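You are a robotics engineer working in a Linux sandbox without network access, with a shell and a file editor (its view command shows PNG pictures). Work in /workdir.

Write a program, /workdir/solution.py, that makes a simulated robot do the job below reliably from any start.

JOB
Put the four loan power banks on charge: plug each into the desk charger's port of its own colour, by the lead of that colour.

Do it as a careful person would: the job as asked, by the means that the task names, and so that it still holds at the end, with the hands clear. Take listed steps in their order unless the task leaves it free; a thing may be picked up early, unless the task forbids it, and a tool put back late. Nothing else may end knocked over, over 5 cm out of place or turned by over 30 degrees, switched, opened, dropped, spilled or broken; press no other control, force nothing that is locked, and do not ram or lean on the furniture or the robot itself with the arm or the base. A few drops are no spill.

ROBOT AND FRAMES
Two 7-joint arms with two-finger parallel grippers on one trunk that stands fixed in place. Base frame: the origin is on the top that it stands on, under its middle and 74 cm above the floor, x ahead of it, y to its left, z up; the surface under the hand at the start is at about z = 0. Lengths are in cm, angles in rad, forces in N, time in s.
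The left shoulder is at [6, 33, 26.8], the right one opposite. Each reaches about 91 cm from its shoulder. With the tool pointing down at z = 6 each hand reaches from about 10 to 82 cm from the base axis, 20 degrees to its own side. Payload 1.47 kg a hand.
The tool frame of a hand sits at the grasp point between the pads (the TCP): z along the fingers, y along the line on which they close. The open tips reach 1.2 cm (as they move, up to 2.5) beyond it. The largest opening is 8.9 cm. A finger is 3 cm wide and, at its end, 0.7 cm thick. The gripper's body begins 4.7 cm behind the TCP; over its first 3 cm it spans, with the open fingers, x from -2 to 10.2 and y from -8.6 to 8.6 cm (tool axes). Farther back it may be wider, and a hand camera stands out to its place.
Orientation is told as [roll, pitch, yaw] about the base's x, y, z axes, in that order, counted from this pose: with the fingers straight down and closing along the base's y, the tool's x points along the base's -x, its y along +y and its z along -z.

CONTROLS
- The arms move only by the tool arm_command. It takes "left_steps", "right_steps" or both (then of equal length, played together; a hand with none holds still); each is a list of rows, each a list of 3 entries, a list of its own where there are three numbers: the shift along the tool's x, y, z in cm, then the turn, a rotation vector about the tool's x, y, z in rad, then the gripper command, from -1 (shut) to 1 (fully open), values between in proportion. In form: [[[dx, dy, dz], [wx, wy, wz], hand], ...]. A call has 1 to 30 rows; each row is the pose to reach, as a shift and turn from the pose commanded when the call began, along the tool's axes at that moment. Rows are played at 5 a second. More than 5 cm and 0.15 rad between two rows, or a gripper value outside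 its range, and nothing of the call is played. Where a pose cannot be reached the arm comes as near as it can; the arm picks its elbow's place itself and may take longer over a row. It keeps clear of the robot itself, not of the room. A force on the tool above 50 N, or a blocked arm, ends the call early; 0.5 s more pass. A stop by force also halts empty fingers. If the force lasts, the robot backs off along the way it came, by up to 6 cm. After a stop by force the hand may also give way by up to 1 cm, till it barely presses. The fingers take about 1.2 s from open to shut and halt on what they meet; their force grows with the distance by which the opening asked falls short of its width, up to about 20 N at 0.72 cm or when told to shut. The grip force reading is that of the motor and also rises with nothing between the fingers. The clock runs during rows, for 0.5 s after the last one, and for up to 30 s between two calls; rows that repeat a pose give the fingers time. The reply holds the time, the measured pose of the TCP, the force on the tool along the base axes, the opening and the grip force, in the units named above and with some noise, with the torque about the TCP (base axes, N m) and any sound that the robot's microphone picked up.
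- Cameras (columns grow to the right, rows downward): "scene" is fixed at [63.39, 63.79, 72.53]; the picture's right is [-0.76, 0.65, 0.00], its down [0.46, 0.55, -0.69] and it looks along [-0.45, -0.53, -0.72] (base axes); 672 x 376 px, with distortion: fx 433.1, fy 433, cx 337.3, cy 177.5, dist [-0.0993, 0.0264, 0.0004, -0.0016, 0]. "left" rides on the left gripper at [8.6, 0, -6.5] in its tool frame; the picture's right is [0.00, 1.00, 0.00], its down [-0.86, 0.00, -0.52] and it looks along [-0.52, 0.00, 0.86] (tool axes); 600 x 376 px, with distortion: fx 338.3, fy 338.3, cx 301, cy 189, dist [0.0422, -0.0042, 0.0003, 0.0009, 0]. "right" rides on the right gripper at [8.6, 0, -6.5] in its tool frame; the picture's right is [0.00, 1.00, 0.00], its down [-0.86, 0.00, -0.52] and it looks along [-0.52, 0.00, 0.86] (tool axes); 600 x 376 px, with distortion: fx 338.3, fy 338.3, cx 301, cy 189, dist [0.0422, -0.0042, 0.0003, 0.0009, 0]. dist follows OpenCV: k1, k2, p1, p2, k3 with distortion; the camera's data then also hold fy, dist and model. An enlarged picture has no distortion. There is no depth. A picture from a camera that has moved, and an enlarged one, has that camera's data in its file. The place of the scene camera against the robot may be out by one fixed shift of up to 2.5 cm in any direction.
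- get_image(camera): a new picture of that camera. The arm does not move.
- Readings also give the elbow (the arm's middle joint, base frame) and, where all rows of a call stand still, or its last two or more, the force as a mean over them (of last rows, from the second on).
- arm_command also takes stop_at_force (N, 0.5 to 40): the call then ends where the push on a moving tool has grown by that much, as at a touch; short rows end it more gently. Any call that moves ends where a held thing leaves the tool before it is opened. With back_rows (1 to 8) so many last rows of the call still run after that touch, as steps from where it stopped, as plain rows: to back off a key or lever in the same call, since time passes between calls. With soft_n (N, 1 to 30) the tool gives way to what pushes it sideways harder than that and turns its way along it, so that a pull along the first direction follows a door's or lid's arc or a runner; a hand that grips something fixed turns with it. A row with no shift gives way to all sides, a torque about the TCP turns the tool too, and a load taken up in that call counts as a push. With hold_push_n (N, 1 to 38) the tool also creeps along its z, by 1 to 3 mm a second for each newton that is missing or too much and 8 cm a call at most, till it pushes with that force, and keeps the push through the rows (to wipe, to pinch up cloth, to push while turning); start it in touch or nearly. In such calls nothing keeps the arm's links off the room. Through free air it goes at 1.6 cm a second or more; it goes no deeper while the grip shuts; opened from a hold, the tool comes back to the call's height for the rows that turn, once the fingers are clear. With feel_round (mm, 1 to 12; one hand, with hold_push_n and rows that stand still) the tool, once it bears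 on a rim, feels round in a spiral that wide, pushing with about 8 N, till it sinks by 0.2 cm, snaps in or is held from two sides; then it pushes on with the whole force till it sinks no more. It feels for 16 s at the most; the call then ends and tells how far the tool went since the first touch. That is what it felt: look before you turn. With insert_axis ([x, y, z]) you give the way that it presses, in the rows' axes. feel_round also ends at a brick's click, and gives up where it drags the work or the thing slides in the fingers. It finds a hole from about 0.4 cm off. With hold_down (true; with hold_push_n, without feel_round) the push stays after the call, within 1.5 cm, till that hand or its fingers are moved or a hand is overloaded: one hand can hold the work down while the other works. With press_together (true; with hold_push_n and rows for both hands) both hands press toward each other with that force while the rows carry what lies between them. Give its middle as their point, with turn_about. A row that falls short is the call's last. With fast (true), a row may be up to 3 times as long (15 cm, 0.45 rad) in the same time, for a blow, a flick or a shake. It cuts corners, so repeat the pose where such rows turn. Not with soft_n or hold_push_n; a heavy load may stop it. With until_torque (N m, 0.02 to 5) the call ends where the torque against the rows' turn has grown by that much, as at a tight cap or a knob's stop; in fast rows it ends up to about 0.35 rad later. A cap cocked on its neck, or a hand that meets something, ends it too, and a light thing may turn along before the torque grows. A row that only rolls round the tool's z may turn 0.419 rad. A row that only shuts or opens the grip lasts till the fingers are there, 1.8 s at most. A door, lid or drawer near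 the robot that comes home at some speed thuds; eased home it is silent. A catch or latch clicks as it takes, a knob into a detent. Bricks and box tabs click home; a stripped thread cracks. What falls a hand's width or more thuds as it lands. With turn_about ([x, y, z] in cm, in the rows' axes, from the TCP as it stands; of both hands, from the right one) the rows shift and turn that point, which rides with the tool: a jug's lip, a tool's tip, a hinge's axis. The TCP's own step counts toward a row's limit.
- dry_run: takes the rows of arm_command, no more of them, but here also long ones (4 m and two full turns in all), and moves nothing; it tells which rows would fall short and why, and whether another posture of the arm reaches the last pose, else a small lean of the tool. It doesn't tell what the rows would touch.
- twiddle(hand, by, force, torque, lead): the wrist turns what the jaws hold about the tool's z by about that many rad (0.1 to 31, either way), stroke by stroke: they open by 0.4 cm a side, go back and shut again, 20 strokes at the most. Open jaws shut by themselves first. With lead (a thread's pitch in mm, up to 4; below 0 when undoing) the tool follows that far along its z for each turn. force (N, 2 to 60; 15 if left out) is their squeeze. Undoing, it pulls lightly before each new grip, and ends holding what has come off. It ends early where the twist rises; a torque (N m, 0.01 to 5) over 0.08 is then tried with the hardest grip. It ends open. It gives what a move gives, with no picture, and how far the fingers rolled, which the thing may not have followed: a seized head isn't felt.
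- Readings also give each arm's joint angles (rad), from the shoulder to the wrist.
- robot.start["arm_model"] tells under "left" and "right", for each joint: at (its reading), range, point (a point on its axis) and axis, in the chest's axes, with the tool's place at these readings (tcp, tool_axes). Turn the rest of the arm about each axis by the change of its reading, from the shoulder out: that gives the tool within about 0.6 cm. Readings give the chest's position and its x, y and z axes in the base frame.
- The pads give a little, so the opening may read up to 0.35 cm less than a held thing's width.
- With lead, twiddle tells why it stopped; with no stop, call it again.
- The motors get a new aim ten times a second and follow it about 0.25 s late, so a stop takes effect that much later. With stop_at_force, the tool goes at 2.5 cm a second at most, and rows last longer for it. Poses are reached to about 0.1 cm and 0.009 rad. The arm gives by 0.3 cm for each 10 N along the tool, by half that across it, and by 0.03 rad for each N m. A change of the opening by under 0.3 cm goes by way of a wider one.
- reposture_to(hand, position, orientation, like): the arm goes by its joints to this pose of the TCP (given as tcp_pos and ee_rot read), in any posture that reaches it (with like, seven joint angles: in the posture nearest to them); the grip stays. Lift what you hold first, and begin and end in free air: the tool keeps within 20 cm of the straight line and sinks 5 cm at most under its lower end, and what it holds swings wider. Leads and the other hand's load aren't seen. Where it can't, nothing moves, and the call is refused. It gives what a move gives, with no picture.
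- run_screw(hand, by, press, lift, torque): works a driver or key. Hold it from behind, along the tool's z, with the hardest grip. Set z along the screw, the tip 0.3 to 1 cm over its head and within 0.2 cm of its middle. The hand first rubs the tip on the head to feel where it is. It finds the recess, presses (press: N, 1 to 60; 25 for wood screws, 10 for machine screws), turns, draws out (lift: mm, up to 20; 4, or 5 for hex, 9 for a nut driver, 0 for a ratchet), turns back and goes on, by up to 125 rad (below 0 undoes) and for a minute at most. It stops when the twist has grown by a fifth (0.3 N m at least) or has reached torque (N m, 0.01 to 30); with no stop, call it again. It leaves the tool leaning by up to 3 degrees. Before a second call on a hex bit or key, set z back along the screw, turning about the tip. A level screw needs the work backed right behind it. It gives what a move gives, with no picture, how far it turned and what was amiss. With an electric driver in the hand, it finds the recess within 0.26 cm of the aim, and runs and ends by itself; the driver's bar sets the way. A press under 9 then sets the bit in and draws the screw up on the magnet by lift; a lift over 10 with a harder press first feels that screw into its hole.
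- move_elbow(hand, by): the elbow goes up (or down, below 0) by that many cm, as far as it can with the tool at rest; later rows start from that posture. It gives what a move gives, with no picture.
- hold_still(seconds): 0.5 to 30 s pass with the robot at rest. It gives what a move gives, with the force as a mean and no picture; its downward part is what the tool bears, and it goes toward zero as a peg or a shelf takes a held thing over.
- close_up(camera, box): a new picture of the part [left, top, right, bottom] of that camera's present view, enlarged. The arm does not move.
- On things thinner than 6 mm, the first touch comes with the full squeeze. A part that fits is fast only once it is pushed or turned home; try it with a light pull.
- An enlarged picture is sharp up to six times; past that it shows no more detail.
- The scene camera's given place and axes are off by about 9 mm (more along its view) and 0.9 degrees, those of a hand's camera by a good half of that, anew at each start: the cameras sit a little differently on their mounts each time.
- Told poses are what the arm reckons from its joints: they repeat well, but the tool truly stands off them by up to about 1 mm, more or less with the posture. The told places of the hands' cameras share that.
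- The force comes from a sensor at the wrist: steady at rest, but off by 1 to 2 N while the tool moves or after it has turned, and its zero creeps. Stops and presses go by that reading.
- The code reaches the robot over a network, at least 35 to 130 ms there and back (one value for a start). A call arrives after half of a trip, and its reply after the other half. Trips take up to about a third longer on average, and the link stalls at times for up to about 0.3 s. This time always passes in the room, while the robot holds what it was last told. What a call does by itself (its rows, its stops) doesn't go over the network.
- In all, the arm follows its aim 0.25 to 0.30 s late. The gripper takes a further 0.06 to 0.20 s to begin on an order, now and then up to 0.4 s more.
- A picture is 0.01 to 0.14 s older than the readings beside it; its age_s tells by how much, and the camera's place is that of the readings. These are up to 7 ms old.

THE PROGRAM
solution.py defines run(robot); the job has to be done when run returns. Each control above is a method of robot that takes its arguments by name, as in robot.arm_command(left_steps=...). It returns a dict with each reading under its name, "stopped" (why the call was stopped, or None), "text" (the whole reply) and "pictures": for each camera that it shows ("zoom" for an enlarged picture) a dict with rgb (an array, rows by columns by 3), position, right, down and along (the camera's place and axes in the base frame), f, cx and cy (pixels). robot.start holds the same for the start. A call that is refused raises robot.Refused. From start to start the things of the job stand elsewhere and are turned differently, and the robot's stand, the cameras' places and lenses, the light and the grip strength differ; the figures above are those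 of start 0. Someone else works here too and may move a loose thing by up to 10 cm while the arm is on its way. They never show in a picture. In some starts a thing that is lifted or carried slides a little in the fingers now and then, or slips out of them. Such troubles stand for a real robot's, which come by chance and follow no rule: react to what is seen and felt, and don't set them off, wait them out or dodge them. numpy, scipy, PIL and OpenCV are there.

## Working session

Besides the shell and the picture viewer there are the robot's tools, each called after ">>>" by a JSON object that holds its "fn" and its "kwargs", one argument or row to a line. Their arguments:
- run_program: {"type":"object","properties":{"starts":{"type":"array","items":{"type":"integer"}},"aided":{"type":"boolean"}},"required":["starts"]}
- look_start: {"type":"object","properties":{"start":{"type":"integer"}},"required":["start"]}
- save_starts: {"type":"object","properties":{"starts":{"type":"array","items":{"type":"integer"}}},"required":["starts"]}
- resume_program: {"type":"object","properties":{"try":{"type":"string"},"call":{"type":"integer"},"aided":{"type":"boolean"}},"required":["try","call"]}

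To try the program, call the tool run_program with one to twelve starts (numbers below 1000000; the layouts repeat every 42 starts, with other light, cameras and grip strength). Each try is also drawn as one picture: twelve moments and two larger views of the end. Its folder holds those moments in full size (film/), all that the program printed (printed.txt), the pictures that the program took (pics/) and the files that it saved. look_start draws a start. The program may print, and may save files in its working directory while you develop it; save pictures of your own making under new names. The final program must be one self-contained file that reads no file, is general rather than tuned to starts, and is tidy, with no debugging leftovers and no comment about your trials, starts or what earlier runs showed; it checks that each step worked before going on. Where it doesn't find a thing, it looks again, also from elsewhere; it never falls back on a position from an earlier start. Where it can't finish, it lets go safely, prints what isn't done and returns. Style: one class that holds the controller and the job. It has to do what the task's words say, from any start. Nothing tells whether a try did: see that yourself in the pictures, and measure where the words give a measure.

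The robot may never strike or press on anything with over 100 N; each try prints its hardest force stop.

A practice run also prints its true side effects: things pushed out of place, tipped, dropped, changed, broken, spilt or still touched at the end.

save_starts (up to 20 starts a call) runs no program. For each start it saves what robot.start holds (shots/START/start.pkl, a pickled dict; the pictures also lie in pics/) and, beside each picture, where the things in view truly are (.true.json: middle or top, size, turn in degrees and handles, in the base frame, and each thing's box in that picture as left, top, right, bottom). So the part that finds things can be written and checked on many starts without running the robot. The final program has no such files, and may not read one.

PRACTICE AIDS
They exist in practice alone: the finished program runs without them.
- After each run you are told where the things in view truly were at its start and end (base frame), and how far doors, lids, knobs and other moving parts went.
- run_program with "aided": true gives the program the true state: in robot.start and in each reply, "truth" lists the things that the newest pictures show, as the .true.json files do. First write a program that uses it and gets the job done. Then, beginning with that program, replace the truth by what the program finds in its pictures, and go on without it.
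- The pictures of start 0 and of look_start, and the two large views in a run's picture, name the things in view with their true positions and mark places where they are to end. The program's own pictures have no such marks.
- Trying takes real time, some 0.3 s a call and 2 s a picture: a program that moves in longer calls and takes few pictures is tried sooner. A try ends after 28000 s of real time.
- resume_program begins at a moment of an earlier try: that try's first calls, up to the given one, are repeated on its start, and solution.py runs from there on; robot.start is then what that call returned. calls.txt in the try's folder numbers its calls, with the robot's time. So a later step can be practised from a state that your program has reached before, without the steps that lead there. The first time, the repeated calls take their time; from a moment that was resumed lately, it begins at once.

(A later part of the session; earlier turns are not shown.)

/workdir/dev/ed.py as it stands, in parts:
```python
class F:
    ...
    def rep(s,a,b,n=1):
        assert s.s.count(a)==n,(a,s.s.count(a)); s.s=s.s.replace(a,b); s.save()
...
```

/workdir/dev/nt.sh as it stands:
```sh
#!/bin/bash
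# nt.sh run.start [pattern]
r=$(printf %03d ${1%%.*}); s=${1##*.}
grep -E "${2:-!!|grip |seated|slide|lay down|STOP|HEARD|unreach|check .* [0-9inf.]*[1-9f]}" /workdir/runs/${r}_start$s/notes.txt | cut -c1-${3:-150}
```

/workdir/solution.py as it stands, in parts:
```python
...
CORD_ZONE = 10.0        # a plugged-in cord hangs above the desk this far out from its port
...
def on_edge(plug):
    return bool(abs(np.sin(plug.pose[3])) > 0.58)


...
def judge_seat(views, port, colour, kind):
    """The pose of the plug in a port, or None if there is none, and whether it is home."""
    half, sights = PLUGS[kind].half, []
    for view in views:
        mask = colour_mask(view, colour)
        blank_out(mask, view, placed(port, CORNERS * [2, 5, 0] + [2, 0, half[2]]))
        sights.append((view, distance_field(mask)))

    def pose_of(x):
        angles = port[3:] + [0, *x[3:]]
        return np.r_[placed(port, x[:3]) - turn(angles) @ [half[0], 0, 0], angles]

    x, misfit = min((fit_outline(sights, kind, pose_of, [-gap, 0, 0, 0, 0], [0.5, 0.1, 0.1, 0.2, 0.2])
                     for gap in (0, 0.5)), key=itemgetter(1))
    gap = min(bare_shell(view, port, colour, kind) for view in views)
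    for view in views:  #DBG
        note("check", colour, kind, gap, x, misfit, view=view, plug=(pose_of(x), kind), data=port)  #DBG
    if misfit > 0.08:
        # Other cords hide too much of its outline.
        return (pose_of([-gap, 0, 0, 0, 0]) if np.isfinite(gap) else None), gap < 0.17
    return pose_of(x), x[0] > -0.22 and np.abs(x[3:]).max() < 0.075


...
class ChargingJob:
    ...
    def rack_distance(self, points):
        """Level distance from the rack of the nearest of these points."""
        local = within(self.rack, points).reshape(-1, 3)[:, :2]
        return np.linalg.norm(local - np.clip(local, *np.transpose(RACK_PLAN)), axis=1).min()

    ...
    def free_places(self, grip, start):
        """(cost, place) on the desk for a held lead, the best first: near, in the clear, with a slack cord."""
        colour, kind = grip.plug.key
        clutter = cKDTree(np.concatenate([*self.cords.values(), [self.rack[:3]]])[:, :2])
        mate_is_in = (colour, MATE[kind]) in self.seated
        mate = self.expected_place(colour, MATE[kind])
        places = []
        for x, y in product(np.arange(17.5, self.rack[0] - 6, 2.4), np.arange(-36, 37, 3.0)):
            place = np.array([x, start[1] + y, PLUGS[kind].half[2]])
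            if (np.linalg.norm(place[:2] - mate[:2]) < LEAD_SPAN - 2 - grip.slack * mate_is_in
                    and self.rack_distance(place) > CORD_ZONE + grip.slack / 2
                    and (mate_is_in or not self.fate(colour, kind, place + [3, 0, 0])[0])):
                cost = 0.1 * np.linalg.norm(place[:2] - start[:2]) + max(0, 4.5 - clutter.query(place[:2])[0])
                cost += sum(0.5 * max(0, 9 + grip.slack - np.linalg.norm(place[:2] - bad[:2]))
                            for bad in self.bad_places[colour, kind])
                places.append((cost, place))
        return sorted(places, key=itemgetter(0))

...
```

```bash
cd /workdir && cat src/a_vision.py
```

```text
"""Put four power banks on charge, each by the lead and charger port of its colour.

The printed patches of the charger locate the rack and calibrate the hand
cameras. Each plug is then found on the desk, gripped by its sides, measured in
the fingers and pushed into its port until it snaps. Lengths are in cm.
"""
from collections import Counter, defaultdict
from functools import partial
from itertools import combinations, product
from operator import itemgetter
from types import SimpleNamespace

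import cv2
import numpy as np
from scipy import ndimage
from scipy.optimize import least_squares
from scipy.spatial import cKDTree
from scipy.spatial.transform import Rotation

SIDE = {"left": 1, "right": -1}
OTHER = {"left": "right", "right": "left"}

# Log ratios (red to green, blue to green) of white, and of each colour against it.
WHITE = (0.02, -0.04)
HUES = {"red": (1.0, -0.13), "yellow": (0.2, -1.45), "green": (-0.76, -0.54), "blue": (-0.56, 0.58)}

# Half sizes of a plug's body, the length of its metal shell, and the half
# sizes of the dark mouth of the port that takes it.
PLUGS = {
    "wide": SimpleNamespace(half=np.array([1.3, 0.8, 0.45]), shell=1.2, mouth=(0.66, 0.28)),
    "small": SimpleNamespace(half=np.array([1.2, 0.65, 0.4]), shell=0.7, mouth=(0.478, 0.18)),
}
MATE = {"wide": "small", "small": "wide"}
ROUNDING = 0.2
SLEEVE_RADIUS = 0.28
CORD_WIDTH = 0.28
LEAD_SPAN = 30.0        # how far apart a lead's plugs get without a pull on the cord
RIM = 0.08
CORNERS = np.array(list(product((-1, 1), repeat=3)))

# The rack, in a frame at the middle of the charger's row of ports, x inward.
PORT_HEIGHT = 4.2
CHARGER_PORTS = (np.arange(4) - 1.5) * 3.4
BANK_PORTS = (-23.5, -14.5, 14.5, 23.5)
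PATCH_HALF_WIDTH = 1.3
TOP_PATCH_X = (0.395, 2.385)
TOP_PATCH_Z = 1.613
FRONT_PATCH_X = 0.04
FRONT_PATCH_TOP = 1.28
RACK_PLAN = ((0.0, 16.0), (-29.4, 29.4))
PAINTED_BOX = ((-0.15, 16.0), (-27.5, 27.5), (-1.35, 1.75))
# Front, half width and top of the charger, the row of banks, the base and the clamps.
RACK_BLOCKS = ((0.0, 7.6, 1.6), (0.0, 27.3, 1.2), (0.5, 29.4, -1.2), (6.0, 28.8, 1.9))

# The hand, in a frame at the TCP: x away from its camera, z up the fingers.
TO_TOOL = np.diag([-1.0, 1.0, -1.0])
CAMERA_PLACE = np.array([-8.6, 0.0, 6.5])
CAMERA_AXIS = np.array([0.517, 0.0, -0.856])
FINGER_REACH = 2.53
FINGER_HALF_WIDTH = 1.6
# Heights above the fingertips, and how thick a finger with its linkage is there.
FINGER_PROFILE = ((0.0, 1.0, 4.5, 5.3, 5.8, 7.1), (0.75, 1.4, 1.4, 2.15, 2.85, 5.2))
FULL_OPENING = 8.89
GRIP_PLAY = 1.1         # the fingers come down this much wider than a plug
CORD_OPENING = 2.1
DESK_GRIP = 2.62        # height of the TCP with the fingertips just off the desk
GRIP_DEPTH = 2.2        # a held plug's axis lies this far below the TCP
OVERHANG = 0.45         # and its body juts out of the fingers by this much
# Grips, as shifts along a plug: the one for plugging in, then by its nose and by its rear.
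GRIP_SHIFTS = (0.0, 2.2, -1.25)
HANDOVER_GAP = 0.3      # between the fingers of two hands that hold one plug

REACH = (19.0, 68.0)    # of an upright hand at desk level, from its shoulder
ELBOW_HELP = 0.5        # rad by which the elbow may extend the wrist's range
ARM_GIVE = 0.07         # cm of extra travel for each newton that a push is to reach
SWING_HEIGHT = 16.0
HOVER_HEIGHT = 11.0
CARRY_HEIGHT = 8.8
HANDOVER_PLACE = (-11.5, 7.3)       # x and z in the rack's frame
TOWING_LANE = -23.5     # x in the rack's frame
CORD_ZONE = 10.0        # a plugged-in cord hangs above the desk this far out from its port
STANDOFF = 2.3          # from plug tip to port while the grip is measured
LOOKOUTS = ((-6, 20), (-13, 7), (1, 33), (1, 7))    # in the rack's frame, to a hand's own side
ATTEMPTS = 10           # at one lead in a row
PATIENCE = 3            # of them may fail
ROUNDS = 2
# Sideways and upward offsets at which a port is tried, in turn.
PROBES = ((0, 0.07), (0, 0.07), (0, 0.3), (0, -0.15), (0.13, 0.1), (-0.13, 0.1))


def turn(angles):
    """Rotation matrix of [roll, pitch, yaw]."""
    return Rotation.from_euler("xyz", angles).as_matrix()


def placed(pose, points):
    """Points given in the frame of a pose [x, y, z, roll, pitch, yaw], in the base frame."""
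    return np.asarray(points, float) @ turn(pose[3:]).T + pose[:3]


def within(pose, points):
    """Points given in the base frame, in the frame of a pose."""
    return (np.asarray(points, float) - pose[:3]) @ turn(pose[3:])


def wrapped(angle):
    return (angle + np.pi) % (2 * np.pi) - np.pi


def unit(vectors):
    return vectors / np.linalg.norm(vectors, axis=-1, keepdims=True)


# ---------------------------------------------------------------- cameras

def make_view(picture, mount, white):
    """A picture with its camera model, corrected for mount error and colour cast."""
    left, _, right = np.linalg.svd([picture["right"], picture["down"], picture["along"]])
    rgb = np.asarray(picture["rgb"], np.float32)
    view = SimpleNamespace(
        rgb=rgb, size=np.array(rgb.shape[1::-1]),
        chroma=chroma(cv2.GaussianBlur(rgb, (0, 0), 0.8)) - np.float32(white),
        told_origin=np.array(picture["position"], float), told_axes=left @ right,
        focal=np.array([picture["f"], picture.get("fy", picture["f"])], float),
        centre=np.array([picture["cx"], picture["cy"]], float),
        dist=np.array(picture.get("dist", np.zeros(5)), float))
    return remount(view, mount)


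def remount(view, mount):
    """Apply a mount error: a shift and a rotation vector in the camera's axes."""
    view.origin = view.told_origin + mount[:3] @ view.told_axes
    view.axes = Rotation.from_rotvec(mount[3:]).as_matrix() @ view.told_axes
    return view


def project(view, points):
    seen = (np.asarray(points, float) - view.origin) @ view.axes.T
    depth = np.maximum(seen[..., 2], 0.5)
    x, y = seen[..., 0] / depth, seen[..., 1] / depth
    k1, k2, p1, p2, k3 = view.dist
    r = np.minimum(x * x + y * y, 2.0)
    gain = 1 + r * (k1 + r * (k2 + r * k3))
    bent = np.stack([x * gain + 2 * p1 * x * y + p2 * (r + 2 * x * x),
                     y * gain + 2 * p2 * x * y + p1 * (r + 2 * y * y)], -1)
    return bent * view.focal + view.centre


def on_level(view, pixels, height):
    """Where the rays through the pixels meet a level plane."""
    (fx, fy), (cx, cy) = view.focal, view.centre
    matrix = np.array([[fx, 0, cx], [0, fy, cy], [0, 0, 1]])
    flat = cv2.undistortPoints(np.array(pixels, float).reshape(-1, 1, 2), matrix, view.dist)[:, 0]
    rays = np.c_[flat, np.ones(len(flat))] @ view.axes
    return view.origin + rays * ((height - view.origin[2]) / np.minimum(rays[:, 2:], -0.05))


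def scale_at(view, point):
    """Pixels per cm at a point."""
    return view.focal[0] / max((point - view.origin) @ view.axes[2], 1.0)


def in_picture(view, pixels, margin=2):
    return ((pixels > margin) & (pixels < view.size - 1 - margin)).all(-1)


def sample(image, pixels):
    pixels = np.asarray(pixels, np.float32)
    grid = pixels.reshape(len(pixels), -1, 2)
    values = cv2.remap(image, grid, None, cv2.INTER_LINEAR, borderMode=cv2.BORDER_REPLICATE)
    return values.reshape(pixels.shape[:-1] + image.shape[2:])


def chroma(rgb):
    logs = np.log(rgb + 8)
    return logs[..., ::2] - logs[..., 1:2]


def tint(view, colour):
    """Per pixel, about 1 on the colour and 0 or less on anything else."""
    a, b = HUES[colour]
    u, v = view.chroma[..., 0], view.chroma[..., 1]
    return (u * a + v * b - np.abs(u * b - v * a)) / (a * a + b * b)


def colour_mask(view, colour, level=0.38):
    return (tint(view, colour) > level).astype(np.uint8)


def colour_at(view, points):
    """The colour that the picture shows at these points, or None."""
    pixels = project(view, points)
    if not in_picture(view, pixels).all():
        return None
    strength = {colour: np.median(sample(tint(view, colour), pixels)) for colour in HUES}
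    best = max(strength, key=strength.get)
    return best if strength[best] > 0.25 else None


def blank_out(mask, view, points):
    """Clear the part of a mask that the convex hull of some points covers."""
    pixels = project(view, points[(points - view.origin) @ view.axes[2] > 1])
    if len(pixels):
        cv2.fillConvexPoly(mask, cv2.convexHull(np.round(pixels).astype(np.int32)), 0)


# ---------------------------------------------------------------- the rack

def top_patches():
    return np.array([(np.mean(TOP_PATCH_X), y, TOP_PATCH_Z) for y in CHARGER_PORTS])


def solid_patches(view, colour):
    """The level place and the pixel of each spot of a colour that is shaped like a top patch."""
    _, labels, stats, centres = cv2.connectedComponentsWithStats(colour_mask(view, colour))
    for index in np.flatnonzero(stats[1:, 4] >= 20) + 1:
        rows, columns = np.nonzero(labels == index)
        hull = cv2.convexHull(np.c_[columns, rows])[:, 0]
        outline = on_level(view, hull, PORT_HEIGHT + TOP_PATCH_Z)
        middle, sides, _ = cv2.minAreaRect(outline[:, :2].astype(np.float32))
        solid = stats[index, 4] > 0.95 * cv2.contourArea(hull)
        if solid and 1.5 < min(sides) < 2.7 and 2.0 < max(sides) < 3.3:
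            yield np.array(middle), centres[index]


def find_charger(view):
    """Rough rack pose and port colours, or None. Cords may lie over two of the four patches."""
    spots = sorted((place for colour in HUES for place, _ in solid_patches(view, colour)),
                   key=lambda place: place[1])
    for first, second in sorted(combinations(spots, 2), key=lambda pair: pair[0][1] - pair[1][1]):
        across = second - first
        for start, end in combinations(top_patches(), 2):
            if abs(np.linalg.norm(across) - np.linalg.norm(end - start)) < 0.5:
                pose = np.array([0, 0, PORT_HEIGHT, 0, 0, np.arctan2(-across[0], across[1])])
                pose[:2] = (first + second - placed(pose, start + end)[:2]) / 2
                colours = [colour_at(view, placed(pose, patch + CORNERS * [0.6, 0.8, 0]))
                           for patch in top_patches()]
                if set(colours) == set(HUES):
                    return pose, colours
    return None


def patch_centres(view, rack, colours):
    """Pairs of a top patch's middle (rack frame) and its pixel."""
    return [(patch, pixel) for colour, patch in zip(colours, top_patches())
            for place, pixel in solid_patches(view, colour)
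            if np.linalg.norm(place - placed(rack, patch)[:2]) < 2]


def charger_edges():
    """Points on the borders of the charger's patches and the borders' directions."""
    near, far = TOP_PATCH_X
    lines = []
    for y in CHARGER_PORTS:
        sides = (y - PATCH_HALF_WIDTH, y + PATCH_HALF_WIDTH)
        for x, z in ((near, TOP_PATCH_Z), (far, TOP_PATCH_Z), (FRONT_PATCH_X, FRONT_PATCH_TOP)):
            lines.append([(x, side, z) for side in sides])
        for side in sides:
            lines.append([(near, side, TOP_PATCH_Z), (far, side, TOP_PATCH_Z)])
            lines.append([(FRONT_PATCH_X, side, -0.8), (FRONT_PATCH_X, side, FRONT_PATCH_TOP)])
    start, end = np.array(lines).transpose(1, 0, 2)
    shares = np.linspace(0.15, 0.85, 5)
    points = np.concatenate([start + share * (end - start) for share in shares])
    return points, np.tile(unit(end - start), (len(shares), 1))


def find_edges(view, points, directions, reach):
    """The strongest edge across each model edge: pixels, normals and which are valid."""
    pixels = project(view, points)
    along = unit(project(view, points + 0.01 * directions) - pixels)
    normals = along[:, ::-1] * [1, -1]
    offsets = np.arange(-reach - 2, reach + 2.01, 0.25)
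    scan = pixels[:, None] + offsets[:, None] * normals[:, None]
    profile = np.mean([sample(view.rgb, scan + k * along[:, None]) for k in (-1, 0, 1)], axis=0)
    slope = np.linalg.norm(ndimage.gaussian_filter1d(profile, 3, axis=1, order=1), axis=2)
    peak = slope[:, 8:-8].argmax(1) + 8
    before, top, after = (slope[np.arange(len(peak)), peak + k] for k in (-1, 0, 1))
    fine = 0.5 * (before - after) / np.minimum(before - 2 * top + after, -1e-6)
    shift = offsets[peak] + 0.25 * np.clip(fine, -1, 1)
    valid = (top > 1.5) & (top >= before) & (top >= after) & in_picture(view, pixels, reach + 3)
    return pixels + shift[:, None] * normals, normals, valid


def fit_charger(views, rack, colours):
    """Mount error of a camera and pose of the rack from several views, or None."""
    def pose_of(x):
        return np.r_[x[6:9], 0, 0, x[9]]

    def priors(x):
        return np.r_[x[:3] / 1.0, x[3:6] / 0.02, (x[8] - PORT_HEIGHT) / 0.1]

    def centre_errors(x):
        return np.concatenate([project(remount(view, x[:6]), placed(pose_of(x), patch)) - pixel
                               for view, patch, pixel in centres] + [priors(x)])

    def edge_points(x, index):
        return placed(pose_of(x), points) + x[10 + 3 * index:13 + 3 * index]

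    def edge_errors(x):
        errors = []
        for index, (view, (pixels, normals, valid)) in enumerate(zip(views, found)):
            offsets = project(remount(view, x[:6]), edge_points(x, index)) - pixels
            errors.append((offsets * normals).sum(1)[valid])
        return np.concatenate(errors + [0.3 * priors(x), x[10:] / 0.07])

    centres = [(view, *pair) for view in views for pair in patch_centres(view, rack, colours)]
    if len(centres) < 9:
        return None
    x = least_squares(centre_errors, np.r_[np.zeros(6), rack[:3], rack[5]], loss="soft_l1", f_scale=2).x
    # Each view gets a small shift of its own, for the arm's error in that posture.
    x = np.r_[x, np.zeros(3 * len(views))]
    points, directions = charger_edges()
    for reach in (4, 2):
        found = [find_edges(remount(view, x[:6]), edge_points(x, index),
                            directions @ turn(pose_of(x)[3:]).T, reach)
                 for index, view in enumerate(views)]
        fit = least_squares(edge_errors, x, loss="soft_l1", f_scale=0.4, x_scale="jac", max_nfev=20)
        x = fit.x
    if np.median(np.abs(fit.fun)) > 0.35 or len(fit.fun) < 0.6 * len(points) * len(views):
        return None
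    return x[:6], pose_of(x)


def find_port(view, port, kind, reach):
    """Refine a port's pose within its face by the grey rim round its mouth, or None."""
    cell = 0.01
    mouth = np.array(PLUGS[kind].mouth)

    def grid(margin):
        counts = np.round((mouth + margin) / cell).astype(int)
        return np.meshgrid(*(np.arange(-n, n + 1) * cell for n in counts), indexing="ij")

    y, z = grid(2.5 * RIM)
    outside = np.maximum(np.abs(y) - mouth[0], np.abs(z) - mouth[1])
    template = cv2.GaussianBlur(np.float32((outside > 0) & (outside <= RIM)), (0, 0), 1.5)
    y, z = grid(2.5 * RIM + reach)
    face = sample(view.rgb, project(view, placed(port, np.stack([0 * y, y, z], -1))))
    grey = cv2.GaussianBlur(face, (0, 0), 1.0).min(2)
    ridges = cv2.morphologyEx(grey, cv2.MORPH_TOPHAT, np.ones((17, 17), np.uint8))
    match = cv2.matchTemplate(np.sqrt(ridges + 2), template, cv2.TM_CCOEFF_NORMED)
    best = np.array(np.unravel_index(match.argmax(), match.shape))
    shift = (best - (np.array(match.shape) - 1) / 2) * cell
    note("port match", match.max(), shift)  #DBG
    if match.max() < 0.4 or np.abs(shift).max() > reach - cell:
        return None
    return np.r_[placed(port, [0, *shift]), port[3:]]


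# ---------------------------------------------------------------- plugs

def distance_field(mask):
    """Pixels to the border of a mask, negative inside."""
    inside = cv2.distanceTransform(mask, cv2.DIST_L2, 5)
    outside = cv2.distanceTransform(1 - mask, cv2.DIST_L2, 5)
    field = np.clip(np.where(mask > 0, 0.5 - inside, outside - 0.5), -500, 500)
    return cv2.GaussianBlur(field.astype(np.float32), (0, 0), 1.0)


def plug_outline(view, pose, kind):
    """Points (plug frame) on the outline that a plug's body and sleeve show to a camera."""
    half = PLUGS[kind].half
    eye = within(pose, view.origin)
    core = CORNERS * (half - ROUNDING)
    ring = core[cv2.convexHull(np.float32(project(view, placed(pose, core))), returnPoints=False)[:, 0]]
    edges = np.roll(ring, -1, 0) - ring
    normals = unit(np.cross(ring - eye, edges))
    normals *= np.sign((normals * ring).sum(1))[:, None]
    body = [ring + ROUNDING * unit(normals + np.roll(normals, 1, 0))]
    for corner, edge, normal in zip(ring, edges, normals):
        count = int(np.linalg.norm(np.cross(edge, unit(eye))) / 0.25) + 1
        body.append(corner + np.outer((np.arange(count) + 0.5) / count, edge) + ROUNDING * normal)
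    body = np.concatenate(body)

    axis = np.outer(-half[0] - np.arange(0, 1.3, 0.15), [1, 0, 0])
    miss = np.linalg.norm(np.cross(unit(body - eye)[:, None], axis - eye), axis=2).min(1)
    flank = SLEEVE_RADIUS * unit(np.cross([1, 0, 0], eye))
    sleeve = np.concatenate([axis[1:7] + flank, axis[1:7] - flank])
    beyond_body = ((sleeve[:, None] - ring) * normals).sum(2).max(1) > ROUNDING + 0.1
    return np.concatenate([body[miss > SLEEVE_RADIUS + 0.12], sleeve[beyond_body]])


def outline_errors(view, field, pose, outline):
    """How far, in cm, each outline point lies from the border of the plug's colour."""
    pixels = project(view, placed(pose, outline))
    errors = ndimage.map_coordinates(field, pixels.T[::-1], float, order=1, mode="nearest")
    return errors / scale_at(view, pose[:3])


def fit_outline(sights, kind, pose_of, start, spread):
    """Fit the parameters of pose_of to (view, field) pairs; gives them and the mean misfit.

    spread tells how far each parameter is expected to lie from its start.
    """
    def misfits(x):
        pose = pose_of(x)
        return np.concatenate([outline_errors(view, field, pose, outline)
                               for (view, field), outline in zip(sights, outlines)])

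    def errors(x):
        scaled = misfits(x) / tolerance
        return np.r_[np.sign(scaled) * np.sqrt(np.log1p(scaled ** 2)), (x - start) / spread]

    x = start = np.array(start, float)
    for tolerance in (0.1, 0.03):
        outlines = [plug_outline(view, pose_of(x), kind) for view, _ in sights]
        x = least_squares(errors, x, max_nfev=25, ftol=1e-3).x
    return x, np.minimum(np.abs(misfits(x)), 0.15).mean()


def lying_height(kind, roll):
    half = PLUGS[kind].half
    return half[1] * abs(np.sin(roll)) + half[2] * abs(np.cos(roll))


def desk_map(view, mask, low, high, cell, height):
    """A mask as seen from straight above, and the place of each of its cells."""
    x, y = np.meshgrid(*(np.arange(a, b, cell) for a, b in zip(low, high)), indexing="ij")
    places = np.stack([x, y, np.full_like(x, height)], -1)
    pixels = project(view, places)
    return ((sample(np.float32(mask), pixels) > 0.5) & in_picture(view, pixels)).astype(np.uint8), places


def thick_spots(top, places, cell):
    """Places where a lead is thicker than its cord, the thickest first."""
    depth = cv2.GaussianBlur(cv2.distanceTransform(top, cv2.DIST_L2, 5) * cell, (0, 0), 0.35 / cell)
    spots = []
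    while depth.max() > 0.15 and len(spots) < 6:
        spot = places[np.unravel_index(depth.argmax(), depth.shape)]
        depth[np.linalg.norm(places - spot, axis=2) < 1.8] = 0
        spots.append(spot)
    return spots


def recognise_plug(view, mask, spot, kinds):
    """Misfit, kind and pose of the lying plug that best explains the colour round a spot."""
    cell = 0.08
    top, places = desk_map(view, mask, spot[:2] - 3.6, spot[:2] + 3.6, cell, 0.5)
    count = int(2.6 / cell)
    x, y = np.mgrid[-count:count + 1, -count:count + 1] * cell
    matches = []
    for yaw in np.arange(-np.pi, np.pi, np.pi / 18):
        ahead, aside = x * np.cos(yaw) + y * np.sin(yaw), np.abs(y * np.cos(yaw) - x * np.sin(yaw))
        shape = (np.abs(ahead) < 1.25) & (aside < 0.7) | (ahead < 0) & (aside < SLEEVE_RADIUS)
        template = np.where(shape, 1, -0.6) * ((ahead > -2.4) & (ahead < 2.0) & (aside < 1.2))
        match = cv2.matchTemplate(np.float32(top), np.float32(template), cv2.TM_CCORR)
        row, column = np.unravel_index(match.argmax(), match.shape)
        matches.append((match.max(), *places[row + count, column + count, :2], yaw))
    best = max(matches)
    rival = max(match for match in matches if abs(wrapped(match[3] - best[3])) > 0.8)

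    sights = [(view, distance_field(mask))]
    fits = []
    for match, kind, roll in product((best, rival), kinds, (0, np.pi / 2)):
        def pose_of(x):
            return np.array([x[0], x[1], lying_height(kind, roll), roll, 0, x[2]])
        x, misfit = fit_outline(sights, kind, pose_of, match[1:], np.ones(3))
        fits.append((misfit, kind, pose_of(x)))
    note("recognise", [(p[1][0], int(p[2][3]), round(float(p[0]), 3)) for p in fits])  #DBG
    return min(fits, key=itemgetter(0))


def measure_plug(sights, plug):
    """Full pose and misfit of a plug from (view, field) pairs.

    Its cord may have rolled it, and may hold it anywhere on the line along which it was first seen.
    """
    fit = partial(fit_outline, sights, plug.kind, np.array)
    upward = np.r_[(plug.eye - plug.pose[:3]) / plug.eye[2], 0, 0, 0]
    pose, _ = min((fit(plug.pose + rise * upward, [1, 1, 0.5, 0.03 + 0.1 * rise, 0.06 + 0.2 * rise, 1])
                   for rise in (0, 0.8, 1.8, 3.0)), key=itemgetter(1))
    fits = [fit(np.r_[pose[:3], roll, pose[4:]], [1, 1, 0.5, 0.08, 0.06, 1])
            for roll in np.arange(-1, 3) * np.pi / 4]
    note("rolls", [(round(float(m), 3), round(float(p[3]), 2)) for p, m in fits])  #DBG
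    return min(fits, key=itemgetter(1))


def fit_hold(view, hand_pose, colour, kind, expected, felt=False):
    """Place (hand frame) and pitch of a held plug from its front and rear edges, or None.

    One camera cannot tell how far away the plug is: that is kept as expected or,
    if the plug's forward place was felt, follows from it.
    """
    cell = 0.01
    half = PLUGS[kind].half
    eye = within(hand_pose, view.origin)
    ray = unit((expected[:3] - eye) * [1, 0, 1])
    across = np.cross(ray, [0, 1, 0])
    forward, sideways = np.arange(-2.2, 2.2, cell), np.arange(-1.3, 1.3, cell)
    plane = expected[:3] * [1, 0, 1] + forward[:, None, None] * across + sideways[:, None] * [0, 1, 0]
    image = np.clip(sample(tint(view, colour), project(view, placed(hand_pose, plane))), 0, 1)

    def borders(places, rising, falling, least, most):
        rise, fall = (np.convolve(profile, np.repeat([1, 0, -1], [6, 1, 6]) / 6, "valid")
                      for profile in (rising, -falling))
        places = places[6:-6]
        span = places - places[:, None]
        strength = np.outer(rise.clip(0), fall.clip(0)) * ((span > least) & (span < most))
        return places[list(np.unravel_index(strength.argmax(), strength.shape))], strength.max()

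    body = image[np.abs(forward) < 0.6].mean(0)
    aside = np.abs(sideways - borders(sideways, body, body, 1.85 * half[1], 2.25 * half[1])[0].mean())
    shoulders = image[:, np.abs(aside - half[1] + 0.17) < 0.04].mean(1)
    spine = image[:, aside < 0.35].mean(1)
    # Colour that sets in again farther ahead belongs to the rack.
    spine[np.cumsum((forward > 0.3) & (spine < 0.1)) > 0] = 0
    shoulders, spine = ndimage.grey_closing([shoulders, spine], (1, 25))    # bridges highlights
    ends, strength = borders(forward, shoulders, spine, half[0], 2.2 * half[0])
    sleeve = image[np.abs(forward - ends[0] + 0.15) < 0.1].mean(0)
    flanks, _ = borders(sideways, sleeve, sleeve, 1.4 * SLEEVE_RADIUS, 2.6 * SLEEVE_RADIUS)
    # The fingers centre the plug, so a sideways offset is believed only in part.
    middle = 0.65 * np.clip(flanks.mean(), -0.2, 0.2)
    note("edges", ends, middle, strength)  #DBG
    if strength < 0.08:
        return None

    def hold_of(x):
        place = expected[:3] + x[0] * (np.array([0, 0, 1]) if felt else across)
        return np.array([place[0], middle, place[2], x[1]])

    def errors(x):
        corner = turn([0, x[1], 0]) @ ((half - ROUNDING) * [1, 0, 1]) + ROUNDING * across
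        sight = hold_of(x)[:3] + [-corner, corner] - eye
        return sight @ across / (sight @ ray) * ((expected[:3] - eye) @ ray) - ends

    return hold_of(least_squares(errors, np.zeros(2)).x)


def bare_shell(view, port, colour, kind):
    """How much of a plug's shell shows in front of its port; infinite if the port is empty."""
    half = PLUGS[kind].half
    out = np.arange(0.15, 2 * half[0] - 0.15, 0.05)
    pixels = project(view, placed(port, [[(-x, y, half[2]) for y in (-0.15, 0, 0.15)] for x in out]))
    shows = {name: np.median(sample(tint(view, name), pixels), axis=1) > 0.25 for name in HUES}
    covered = np.any(list(shows.values()), axis=0)
    if not shows[colour].any() or covered[out > PLUGS[kind].shell].mean() < 0.7:
        return np.inf
    return np.max(out[~covered & (out < PLUGS[kind].shell)], initial=0)
```

```bash
cd /workdir && dev/nt.sh 20.12 'room|hover|lay down|inspect|check|pushed' 200 | awk -F'[][ ]' '$2>190' | uniq | head -70
```

```text
[199 277s] room [(1, 0, 0), (1, 0, 0), (0, 0, 0), (1, 0, 1)]
[200 280s] hover yellow wide left [32.459 16.373  2.65   0.     0.     0.093] 0.75 True 0.0
[209 285s] inspect yellow wide [33.259 16.494  0.85   1.044  0.017  0.137] 0.016
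[209 285s] room [(0, 0, 0), (1, 0, 0), (0, 0, 0), (1, 0, 0)]
[211 288s] hover yellow wide left [32.447 16.89   3.115 -0.275  0.     0.137] 0.75 False 0.0
[217 299s] lay down 0.692 [31.9   22.89   0.45   0.     0.     0.137] [0. 0. 0. 0. 0. 0.]
[234 322s] room [(1, 0, 0), (1, 0, 0), (1, 0, 0), (1, 0, 0)]
[235 324s] hover yellow wide left [32.437 20.76   2.65   0.     0.     0.133] 0.75 True 0.0
[244 329s] inspect yellow wide [33.126 20.684  0.85   1.141  0.013  0.157] 0.017
[244 329s] room [(0, 0, 0), (1, 0, 0), (1, 0, 0), (1, 0, 0)]
[246 332s] hover yellow wide left [32.307 21.063  3.115 -0.275  0.     0.157] 0.75 False 0.0
[252 343s] lay down 0.691 [31.9   27.063  0.45   0.     0.     0.157] [0. 0. 0. 0. 0. 0.]
[261 354s] room [(1, 0, 0), (1, 0, 0), (1, 0, 0), (1, 0, 0)]
[262 357s] hover yellow wide left [32.132 23.414  2.65   0.     0.     0.023] 0.75 True 0.0
[271 362s] inspect yellow wide [32.952 23.441  0.794  1.16   0.01   0.066] 0.013
[271 362s] room [(0, 0, 0), (1, 0, 0), (1, 0, 0), (1, 0, 0)]
[273 364s] hover yellow wide left [32.174 23.842  3.064 -0.247  0.     0.066] 0.75 False 0.0
[279 375s] lay down 0.691 [31.9   29.842  0.45   0.     0.     0.066] [0. 0. 0. 0. 0. 0.]
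[288 387s] room [(1, 0, 2), (1, 0, 2), (1, 0, 2), (1, 0, 2)]
[289 391s] hover yellow wide left [33.919 22.273  2.65  -0.     0.     3.084] 2.0 True 0.0
[298 396s] inspect yellow wide [31.92  22.415  0.86   1.212 -0.008  0.01 ] 0.038
[298 396s] room [(1, 2, 0), (1, 0, 0), (1, 0, 0), (1, 0, 0)]
[300 402s] hover yellow wide left [31.165 22.919  3.124 -0.28   0.     0.01 ] 0.75 False 0.0
[306 413s] lay down 0.694 [31.9   28.919  0.45   0.     0.     0.01 ] [ 0.  0.  0.  0.  0. -0.]
[315 424s] room [(1, 0, 0), (1, 0, 0), (1, 0, 0), (1, 0, 0)]
[316 427s] hover yellow wide left [31.991 25.872  2.65   0.     0.     0.117] 0.75 True 0.0
[325 432s] inspect yellow wide [32.802 25.799  0.83   1.189  0.014  0.075] 0.015
[325 432s] room [(1, 0, 0), (1, 0, 0), (1, 0, 0), (1, 0, 0)]
[327 437s] hover yellow wide left [34.761 26.431  3.097  0.265  0.     3.216] 2.0 True 0.0
[354 491s] pushed [-1.4, 4.3, -0.2]
[359 502s] pushed [-2.6, 6.2, 1.4]
[371 508s] check red wide 0.0 [ 0.032  0.026  0.032 -0.001 -0.002] 0.015
[371 508s] check yellow wide 0.0 [ 0.01   0.012 -0.009 -0.01   0.064] 0.013
[371 508s] check red small 0.0 [ 0.004 -0.002  0.022 -0.     0.104] 0.019
[371 508s] check yellow small 0.0 [ 0.042  0.078  0.    -0.007  0.002] 0.028
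[396 536s] check red wide 0.0 [ 0.037  0.01  -0.085 -0.01  -0.002] 0.017
[396 536s] check yellow wide 0.0 [ 0.01  -0.    -0.032 -0.01   0.064] 0.018
[396 536s] check red small 0.0 [ 0.04   0.064 -0.017 -0.002 -0.001] 0.019
[396 536s] check yellow small 0.0 [ 0.042  0.08  -0.035 -0.008  0.004] 0.028
```

```bash
cd /workdir && cat dev/iv.py dev/ov.py; cat dev/build.sh; ls dev
```

```text
"""iv.py cols scale run:n ... -> last inspect view(s) before call n (suffix a = all three)"""
import sys; sys.path.insert(0,'/workdir/dev')
from ov import *
ims=[];nm=[];C={}
for a in sys.argv[3:]:
    run,n=a.split(':'); L=C.setdefault(run,None) or load(run); C[run]=L
    Ns=[N for N in L['notes'] if N['args'][0]=='inspect' and N['n']<=int(n.rstrip('a'))]
    Ns=[N for N in Ns if N['plug'][0] is Ns[-1]['plug'][0]] if n.endswith('a') else Ns[-1:]
    for N in Ns: ims.append(cv2.convertScaleAbs(overlay(L,N),alpha=1.3)[:,90:510]); nm.append(f"{run}:{N['n']}")
mont(ims,int(sys.argv[1]),'/workdir/v/t.png',float(sys.argv[2]),nm)
"""overlay viewer: ov.py run pattern [out] [cols] [scale] [first:last]"""
import sys,pickle,cv2,numpy as np,re
sys.path.insert(0,'/workdir/dev'); from mont import mont
from types import SimpleNamespace
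G={}
exec(open('/workdir/src/a_vision.py').read()+open('/workdir/src/b_job.py').read(),G); G['note']=lambda *a,**k:None
np.set_printoptions(precision=3,suppress=True,linewidth=200)
def load(run):
    import glob
    a=str(run).split('.'); d=glob.glob(f'/workdir/runs/{int(a[0]):03d}_'+('start'+a[1] if len(a)>1 else '*'))[0]
    return pickle.load(open(d+'/log.pkl','rb'))
def pic(L,n):
    p=list(L['calls'][n-1][2]['pictures'].values())[0]
    return cv2.imdecode(p['rgb'],1)
def view_of(L,N):
    im=pic(L,N['n']); rgb=im[...,::-1].astype(np.float32)
    return SimpleNamespace(rgb=rgb,size=np.array(rgb.shape[1::-1]),chroma=G['chroma'](cv2.GaussianBlur(rgb,(0,0),0.8))-np.float32(N['white']),origin=N['origin'],axes=N['axes'],focal=N['focal'],centre=N['centre'],dist=N['dist'],n=N['n'],white=N['white']),im
def draw_plug(im,v,pose,kind,col=(255,0,255)):
    for p in G['project'](v,G['placed'](pose,G['plug_outline'](v,pose,kind))): cv2.circle(im,tuple(np.round(p).astype(int).tolist()),1,col,-1)
def overlay(L,N):
    v,im=view_of(L,N)
    if 'plug' in N: draw_plug(im,v,*N['plug'])
    for p in N.get('plugs',[]): draw_plug(im,v,*p)
    if 'points' in N:
        for p in G['project'](v,N['points']): cv2.circle(im,tuple(np.round(p).astype(int).tolist()),1,(255,255,0),-1)
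    if 'port' in N:
        pose,kind=N['port']; m=G['PLUGS'][kind].mouth
        q=G['project'](v,G['placed'](pose,[(0,a*m[0],b*m[1]) for a,b in((1,1),(1,-1),(-1,-1),(-1,1))]))
        cv2.polylines(im,[np.round(q).astype(np.int32)],True,(255,0,255),1)
    return im
if __name__=='__main__':
    L=load(sys.argv[1]); pat=sys.argv[2]; a=sys.argv+[None]*5
    Ns=[N for N in L['notes'] if re.search(pat,f"{N['n']} "+' '.join(x for x in N['args'] if isinstance(x,str)))]
    if a[6]: Ns=eval(f'Ns[{a[6]}]')
    mont([overlay(L,N) for N in Ns],int(a[4] or 3),a[3] or '/workdir/v/ov.png',float(a[5] or 0.8),[f"{N['n']} "+' '.join(x for x in N['args'] if isinstance(x,str)) for N in Ns])
    print(len(Ns))
#!/bin/bash
cd /workdir
if [ "$1" = final ]; then cat src/a_vision.py src/b_job.py | grep -v '#DBG' > solution.py
else cat src/a_vision.py src/b_job.py dev/dbg.py $1 > solution.py; fi
python3 -c "import ast;ast.parse(open('solution.py').read())"
base.py
build.sh
cl.py
dbg.py
ed.py
fit1.py
fit2.py
fit3.py
geo.py
iv.py
layouts.pkl
lm.py
mont.py
nt.sh
ov.py
ovs.py
p0.npy
pv.py
story.py
summ.py
t.py
t2.py
t3.py
t4.py
th.py
thsum.py
ti.py
top.py
track.py
tv.py
vis.py
x1.py
x2.py
x3.py
```

```bash
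cd /workdir && cat dev/ed.py && cat dev/dbg.py && PYTHONPATH=dev python3 - <<'E'
from ed import *
B.rep("""                    and self.rack_distance(place) > CORD_ZONE + grip.slack / 2
""","""                    and self.rack_distance(place) > CORD_ZONE + grip.slack / 2 + 2 * on_edge(grip.plug)
""")
B.rep("np.abs(x[3:]).max() < 0.075","abs(x[3]) < 0.075 and abs(x[4]) < 0.05")
E
sed -i "s/for p in G\['project'\](v,N\['points'\])/for p in G['project'](v,np.concatenate(list(N['points'].values())) if isinstance(N['points'],dict) else N['points'])/" dev/ov.py
dev/build.sh && grep -n "0.05" solution.py | head; grep -c tweak solution.py
```

```text
class F:
    def __init__(s,p): s.p='/workdir/src/'+p; s.s=open(s.p).read()
    def sub(s,a,b,new):
        i=s.s.index(a); j=s.s.index(b,i) if b else len(s.s); s.s=s.s[:i]+new+s.s[j:]; s.save()
    def rep(s,a,b,n=1):
        assert s.s.count(a)==n,(a,s.s.count(a)); s.s=s.s.replace(a,b); s.save()
    def save(s): open(s.p,'w').write(s.s)
A=F('a_vision.py'); B=F('b_job.py')

# ---- development wrapper
import pickle as _pk, time as _tm, traceback as _tb
np.set_printoptions(precision=3, suppress=True, linewidth=200)
_L = dict(n=0, t=0, notes=[], calls=[], f=None)
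_print = print
def print(*a):
    _w('!!', *a)
    if 'Traceback' in str(a[0]) or 'not done' in str(a[0]): _print(*a)
def _w(*a):
    if _L['f'] is None: _L['f'] = open('notes.txt', 'w')
    _print(f"[{_L['n']} {_L['t']:.0f}s]", *[round(float(x), 3) if isinstance(x, (float, np.floating)) else x for x in a], file=_L['f'], flush=True)
def note(*a, view=None, **k):
    _w(*a)
    if view is not None:
        _L['notes'].append(dict(n=getattr(view, 'n', None), args=a, origin=view.origin, axes=view.axes, focal=view.focal, centre=view.centre, dist=view.dist, white=view.white, **k))
_mv = make_view
def make_view(picture, mount, white):
    v = _mv(picture, mount, white); v.n = picture.get('n', 0); v.white = white
    return v
class _Rob:
    def __init__(s, r): s._r = r; s.start = r.start; s.Refused = r.Refused
    def __getattr__(s, name):
        def call(**k):
            t = _tm.time(); r = getattr(s._r, name)(**k); _L['n'] += 1; _L['t'] = r.get('time_s', _L['t'])
            pics = {}
            for c, p in r.get('pictures', {}).items():
                p['n'] = _L['n']; pics[c] = dict(p, rgb=cv2.imencode('.jpg', p['rgb'][..., ::-1], [1, 97, cv2.IMWRITE_JPEG_SAMPLING_FACTOR, cv2.IMWRITE_JPEG_SAMPLING_FACTOR_444])[1])
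            _L['calls'].append((name, k, dict(r, pictures=pics), _tm.time() - t))
            if r.get('heard') and r['heard'] != 'snap': _w('HEARD', r['heard'])
            if r.get('stopped') and 'as much as was asked' not in r['stopped']: _w('STOP', r['stopped'])
            return r
        return call
def run(robot):
    t = _tm.time(); c = _tm.process_time()
    try:
        job = ChargingJob(_Rob(robot))
        if 'tweak' in globals(): tweak(job)
        job.run()
        _print('seated', len(job.seated), 'real %.0f cpu %.0f' % (_tm.time() - t, _tm.process_time() - c))
    except Exception:
        print(_tb.format_exc())
    finally:
        _pk.dump(dict(notes=_L['notes'], calls=_L['calls']), open('log.pkl', 'wb'))
155:    return view.origin + rays * ((height - view.origin[2]) / np.minimum(rays[:, 2:], -0.05))
531:    out = np.arange(0.15, 2 * half[0] - 0.15, 0.05)
576:    return pose_of(x), x[0] > -0.22 and abs(x[3]) < 0.075 and abs(x[4]) < 0.05
1
```

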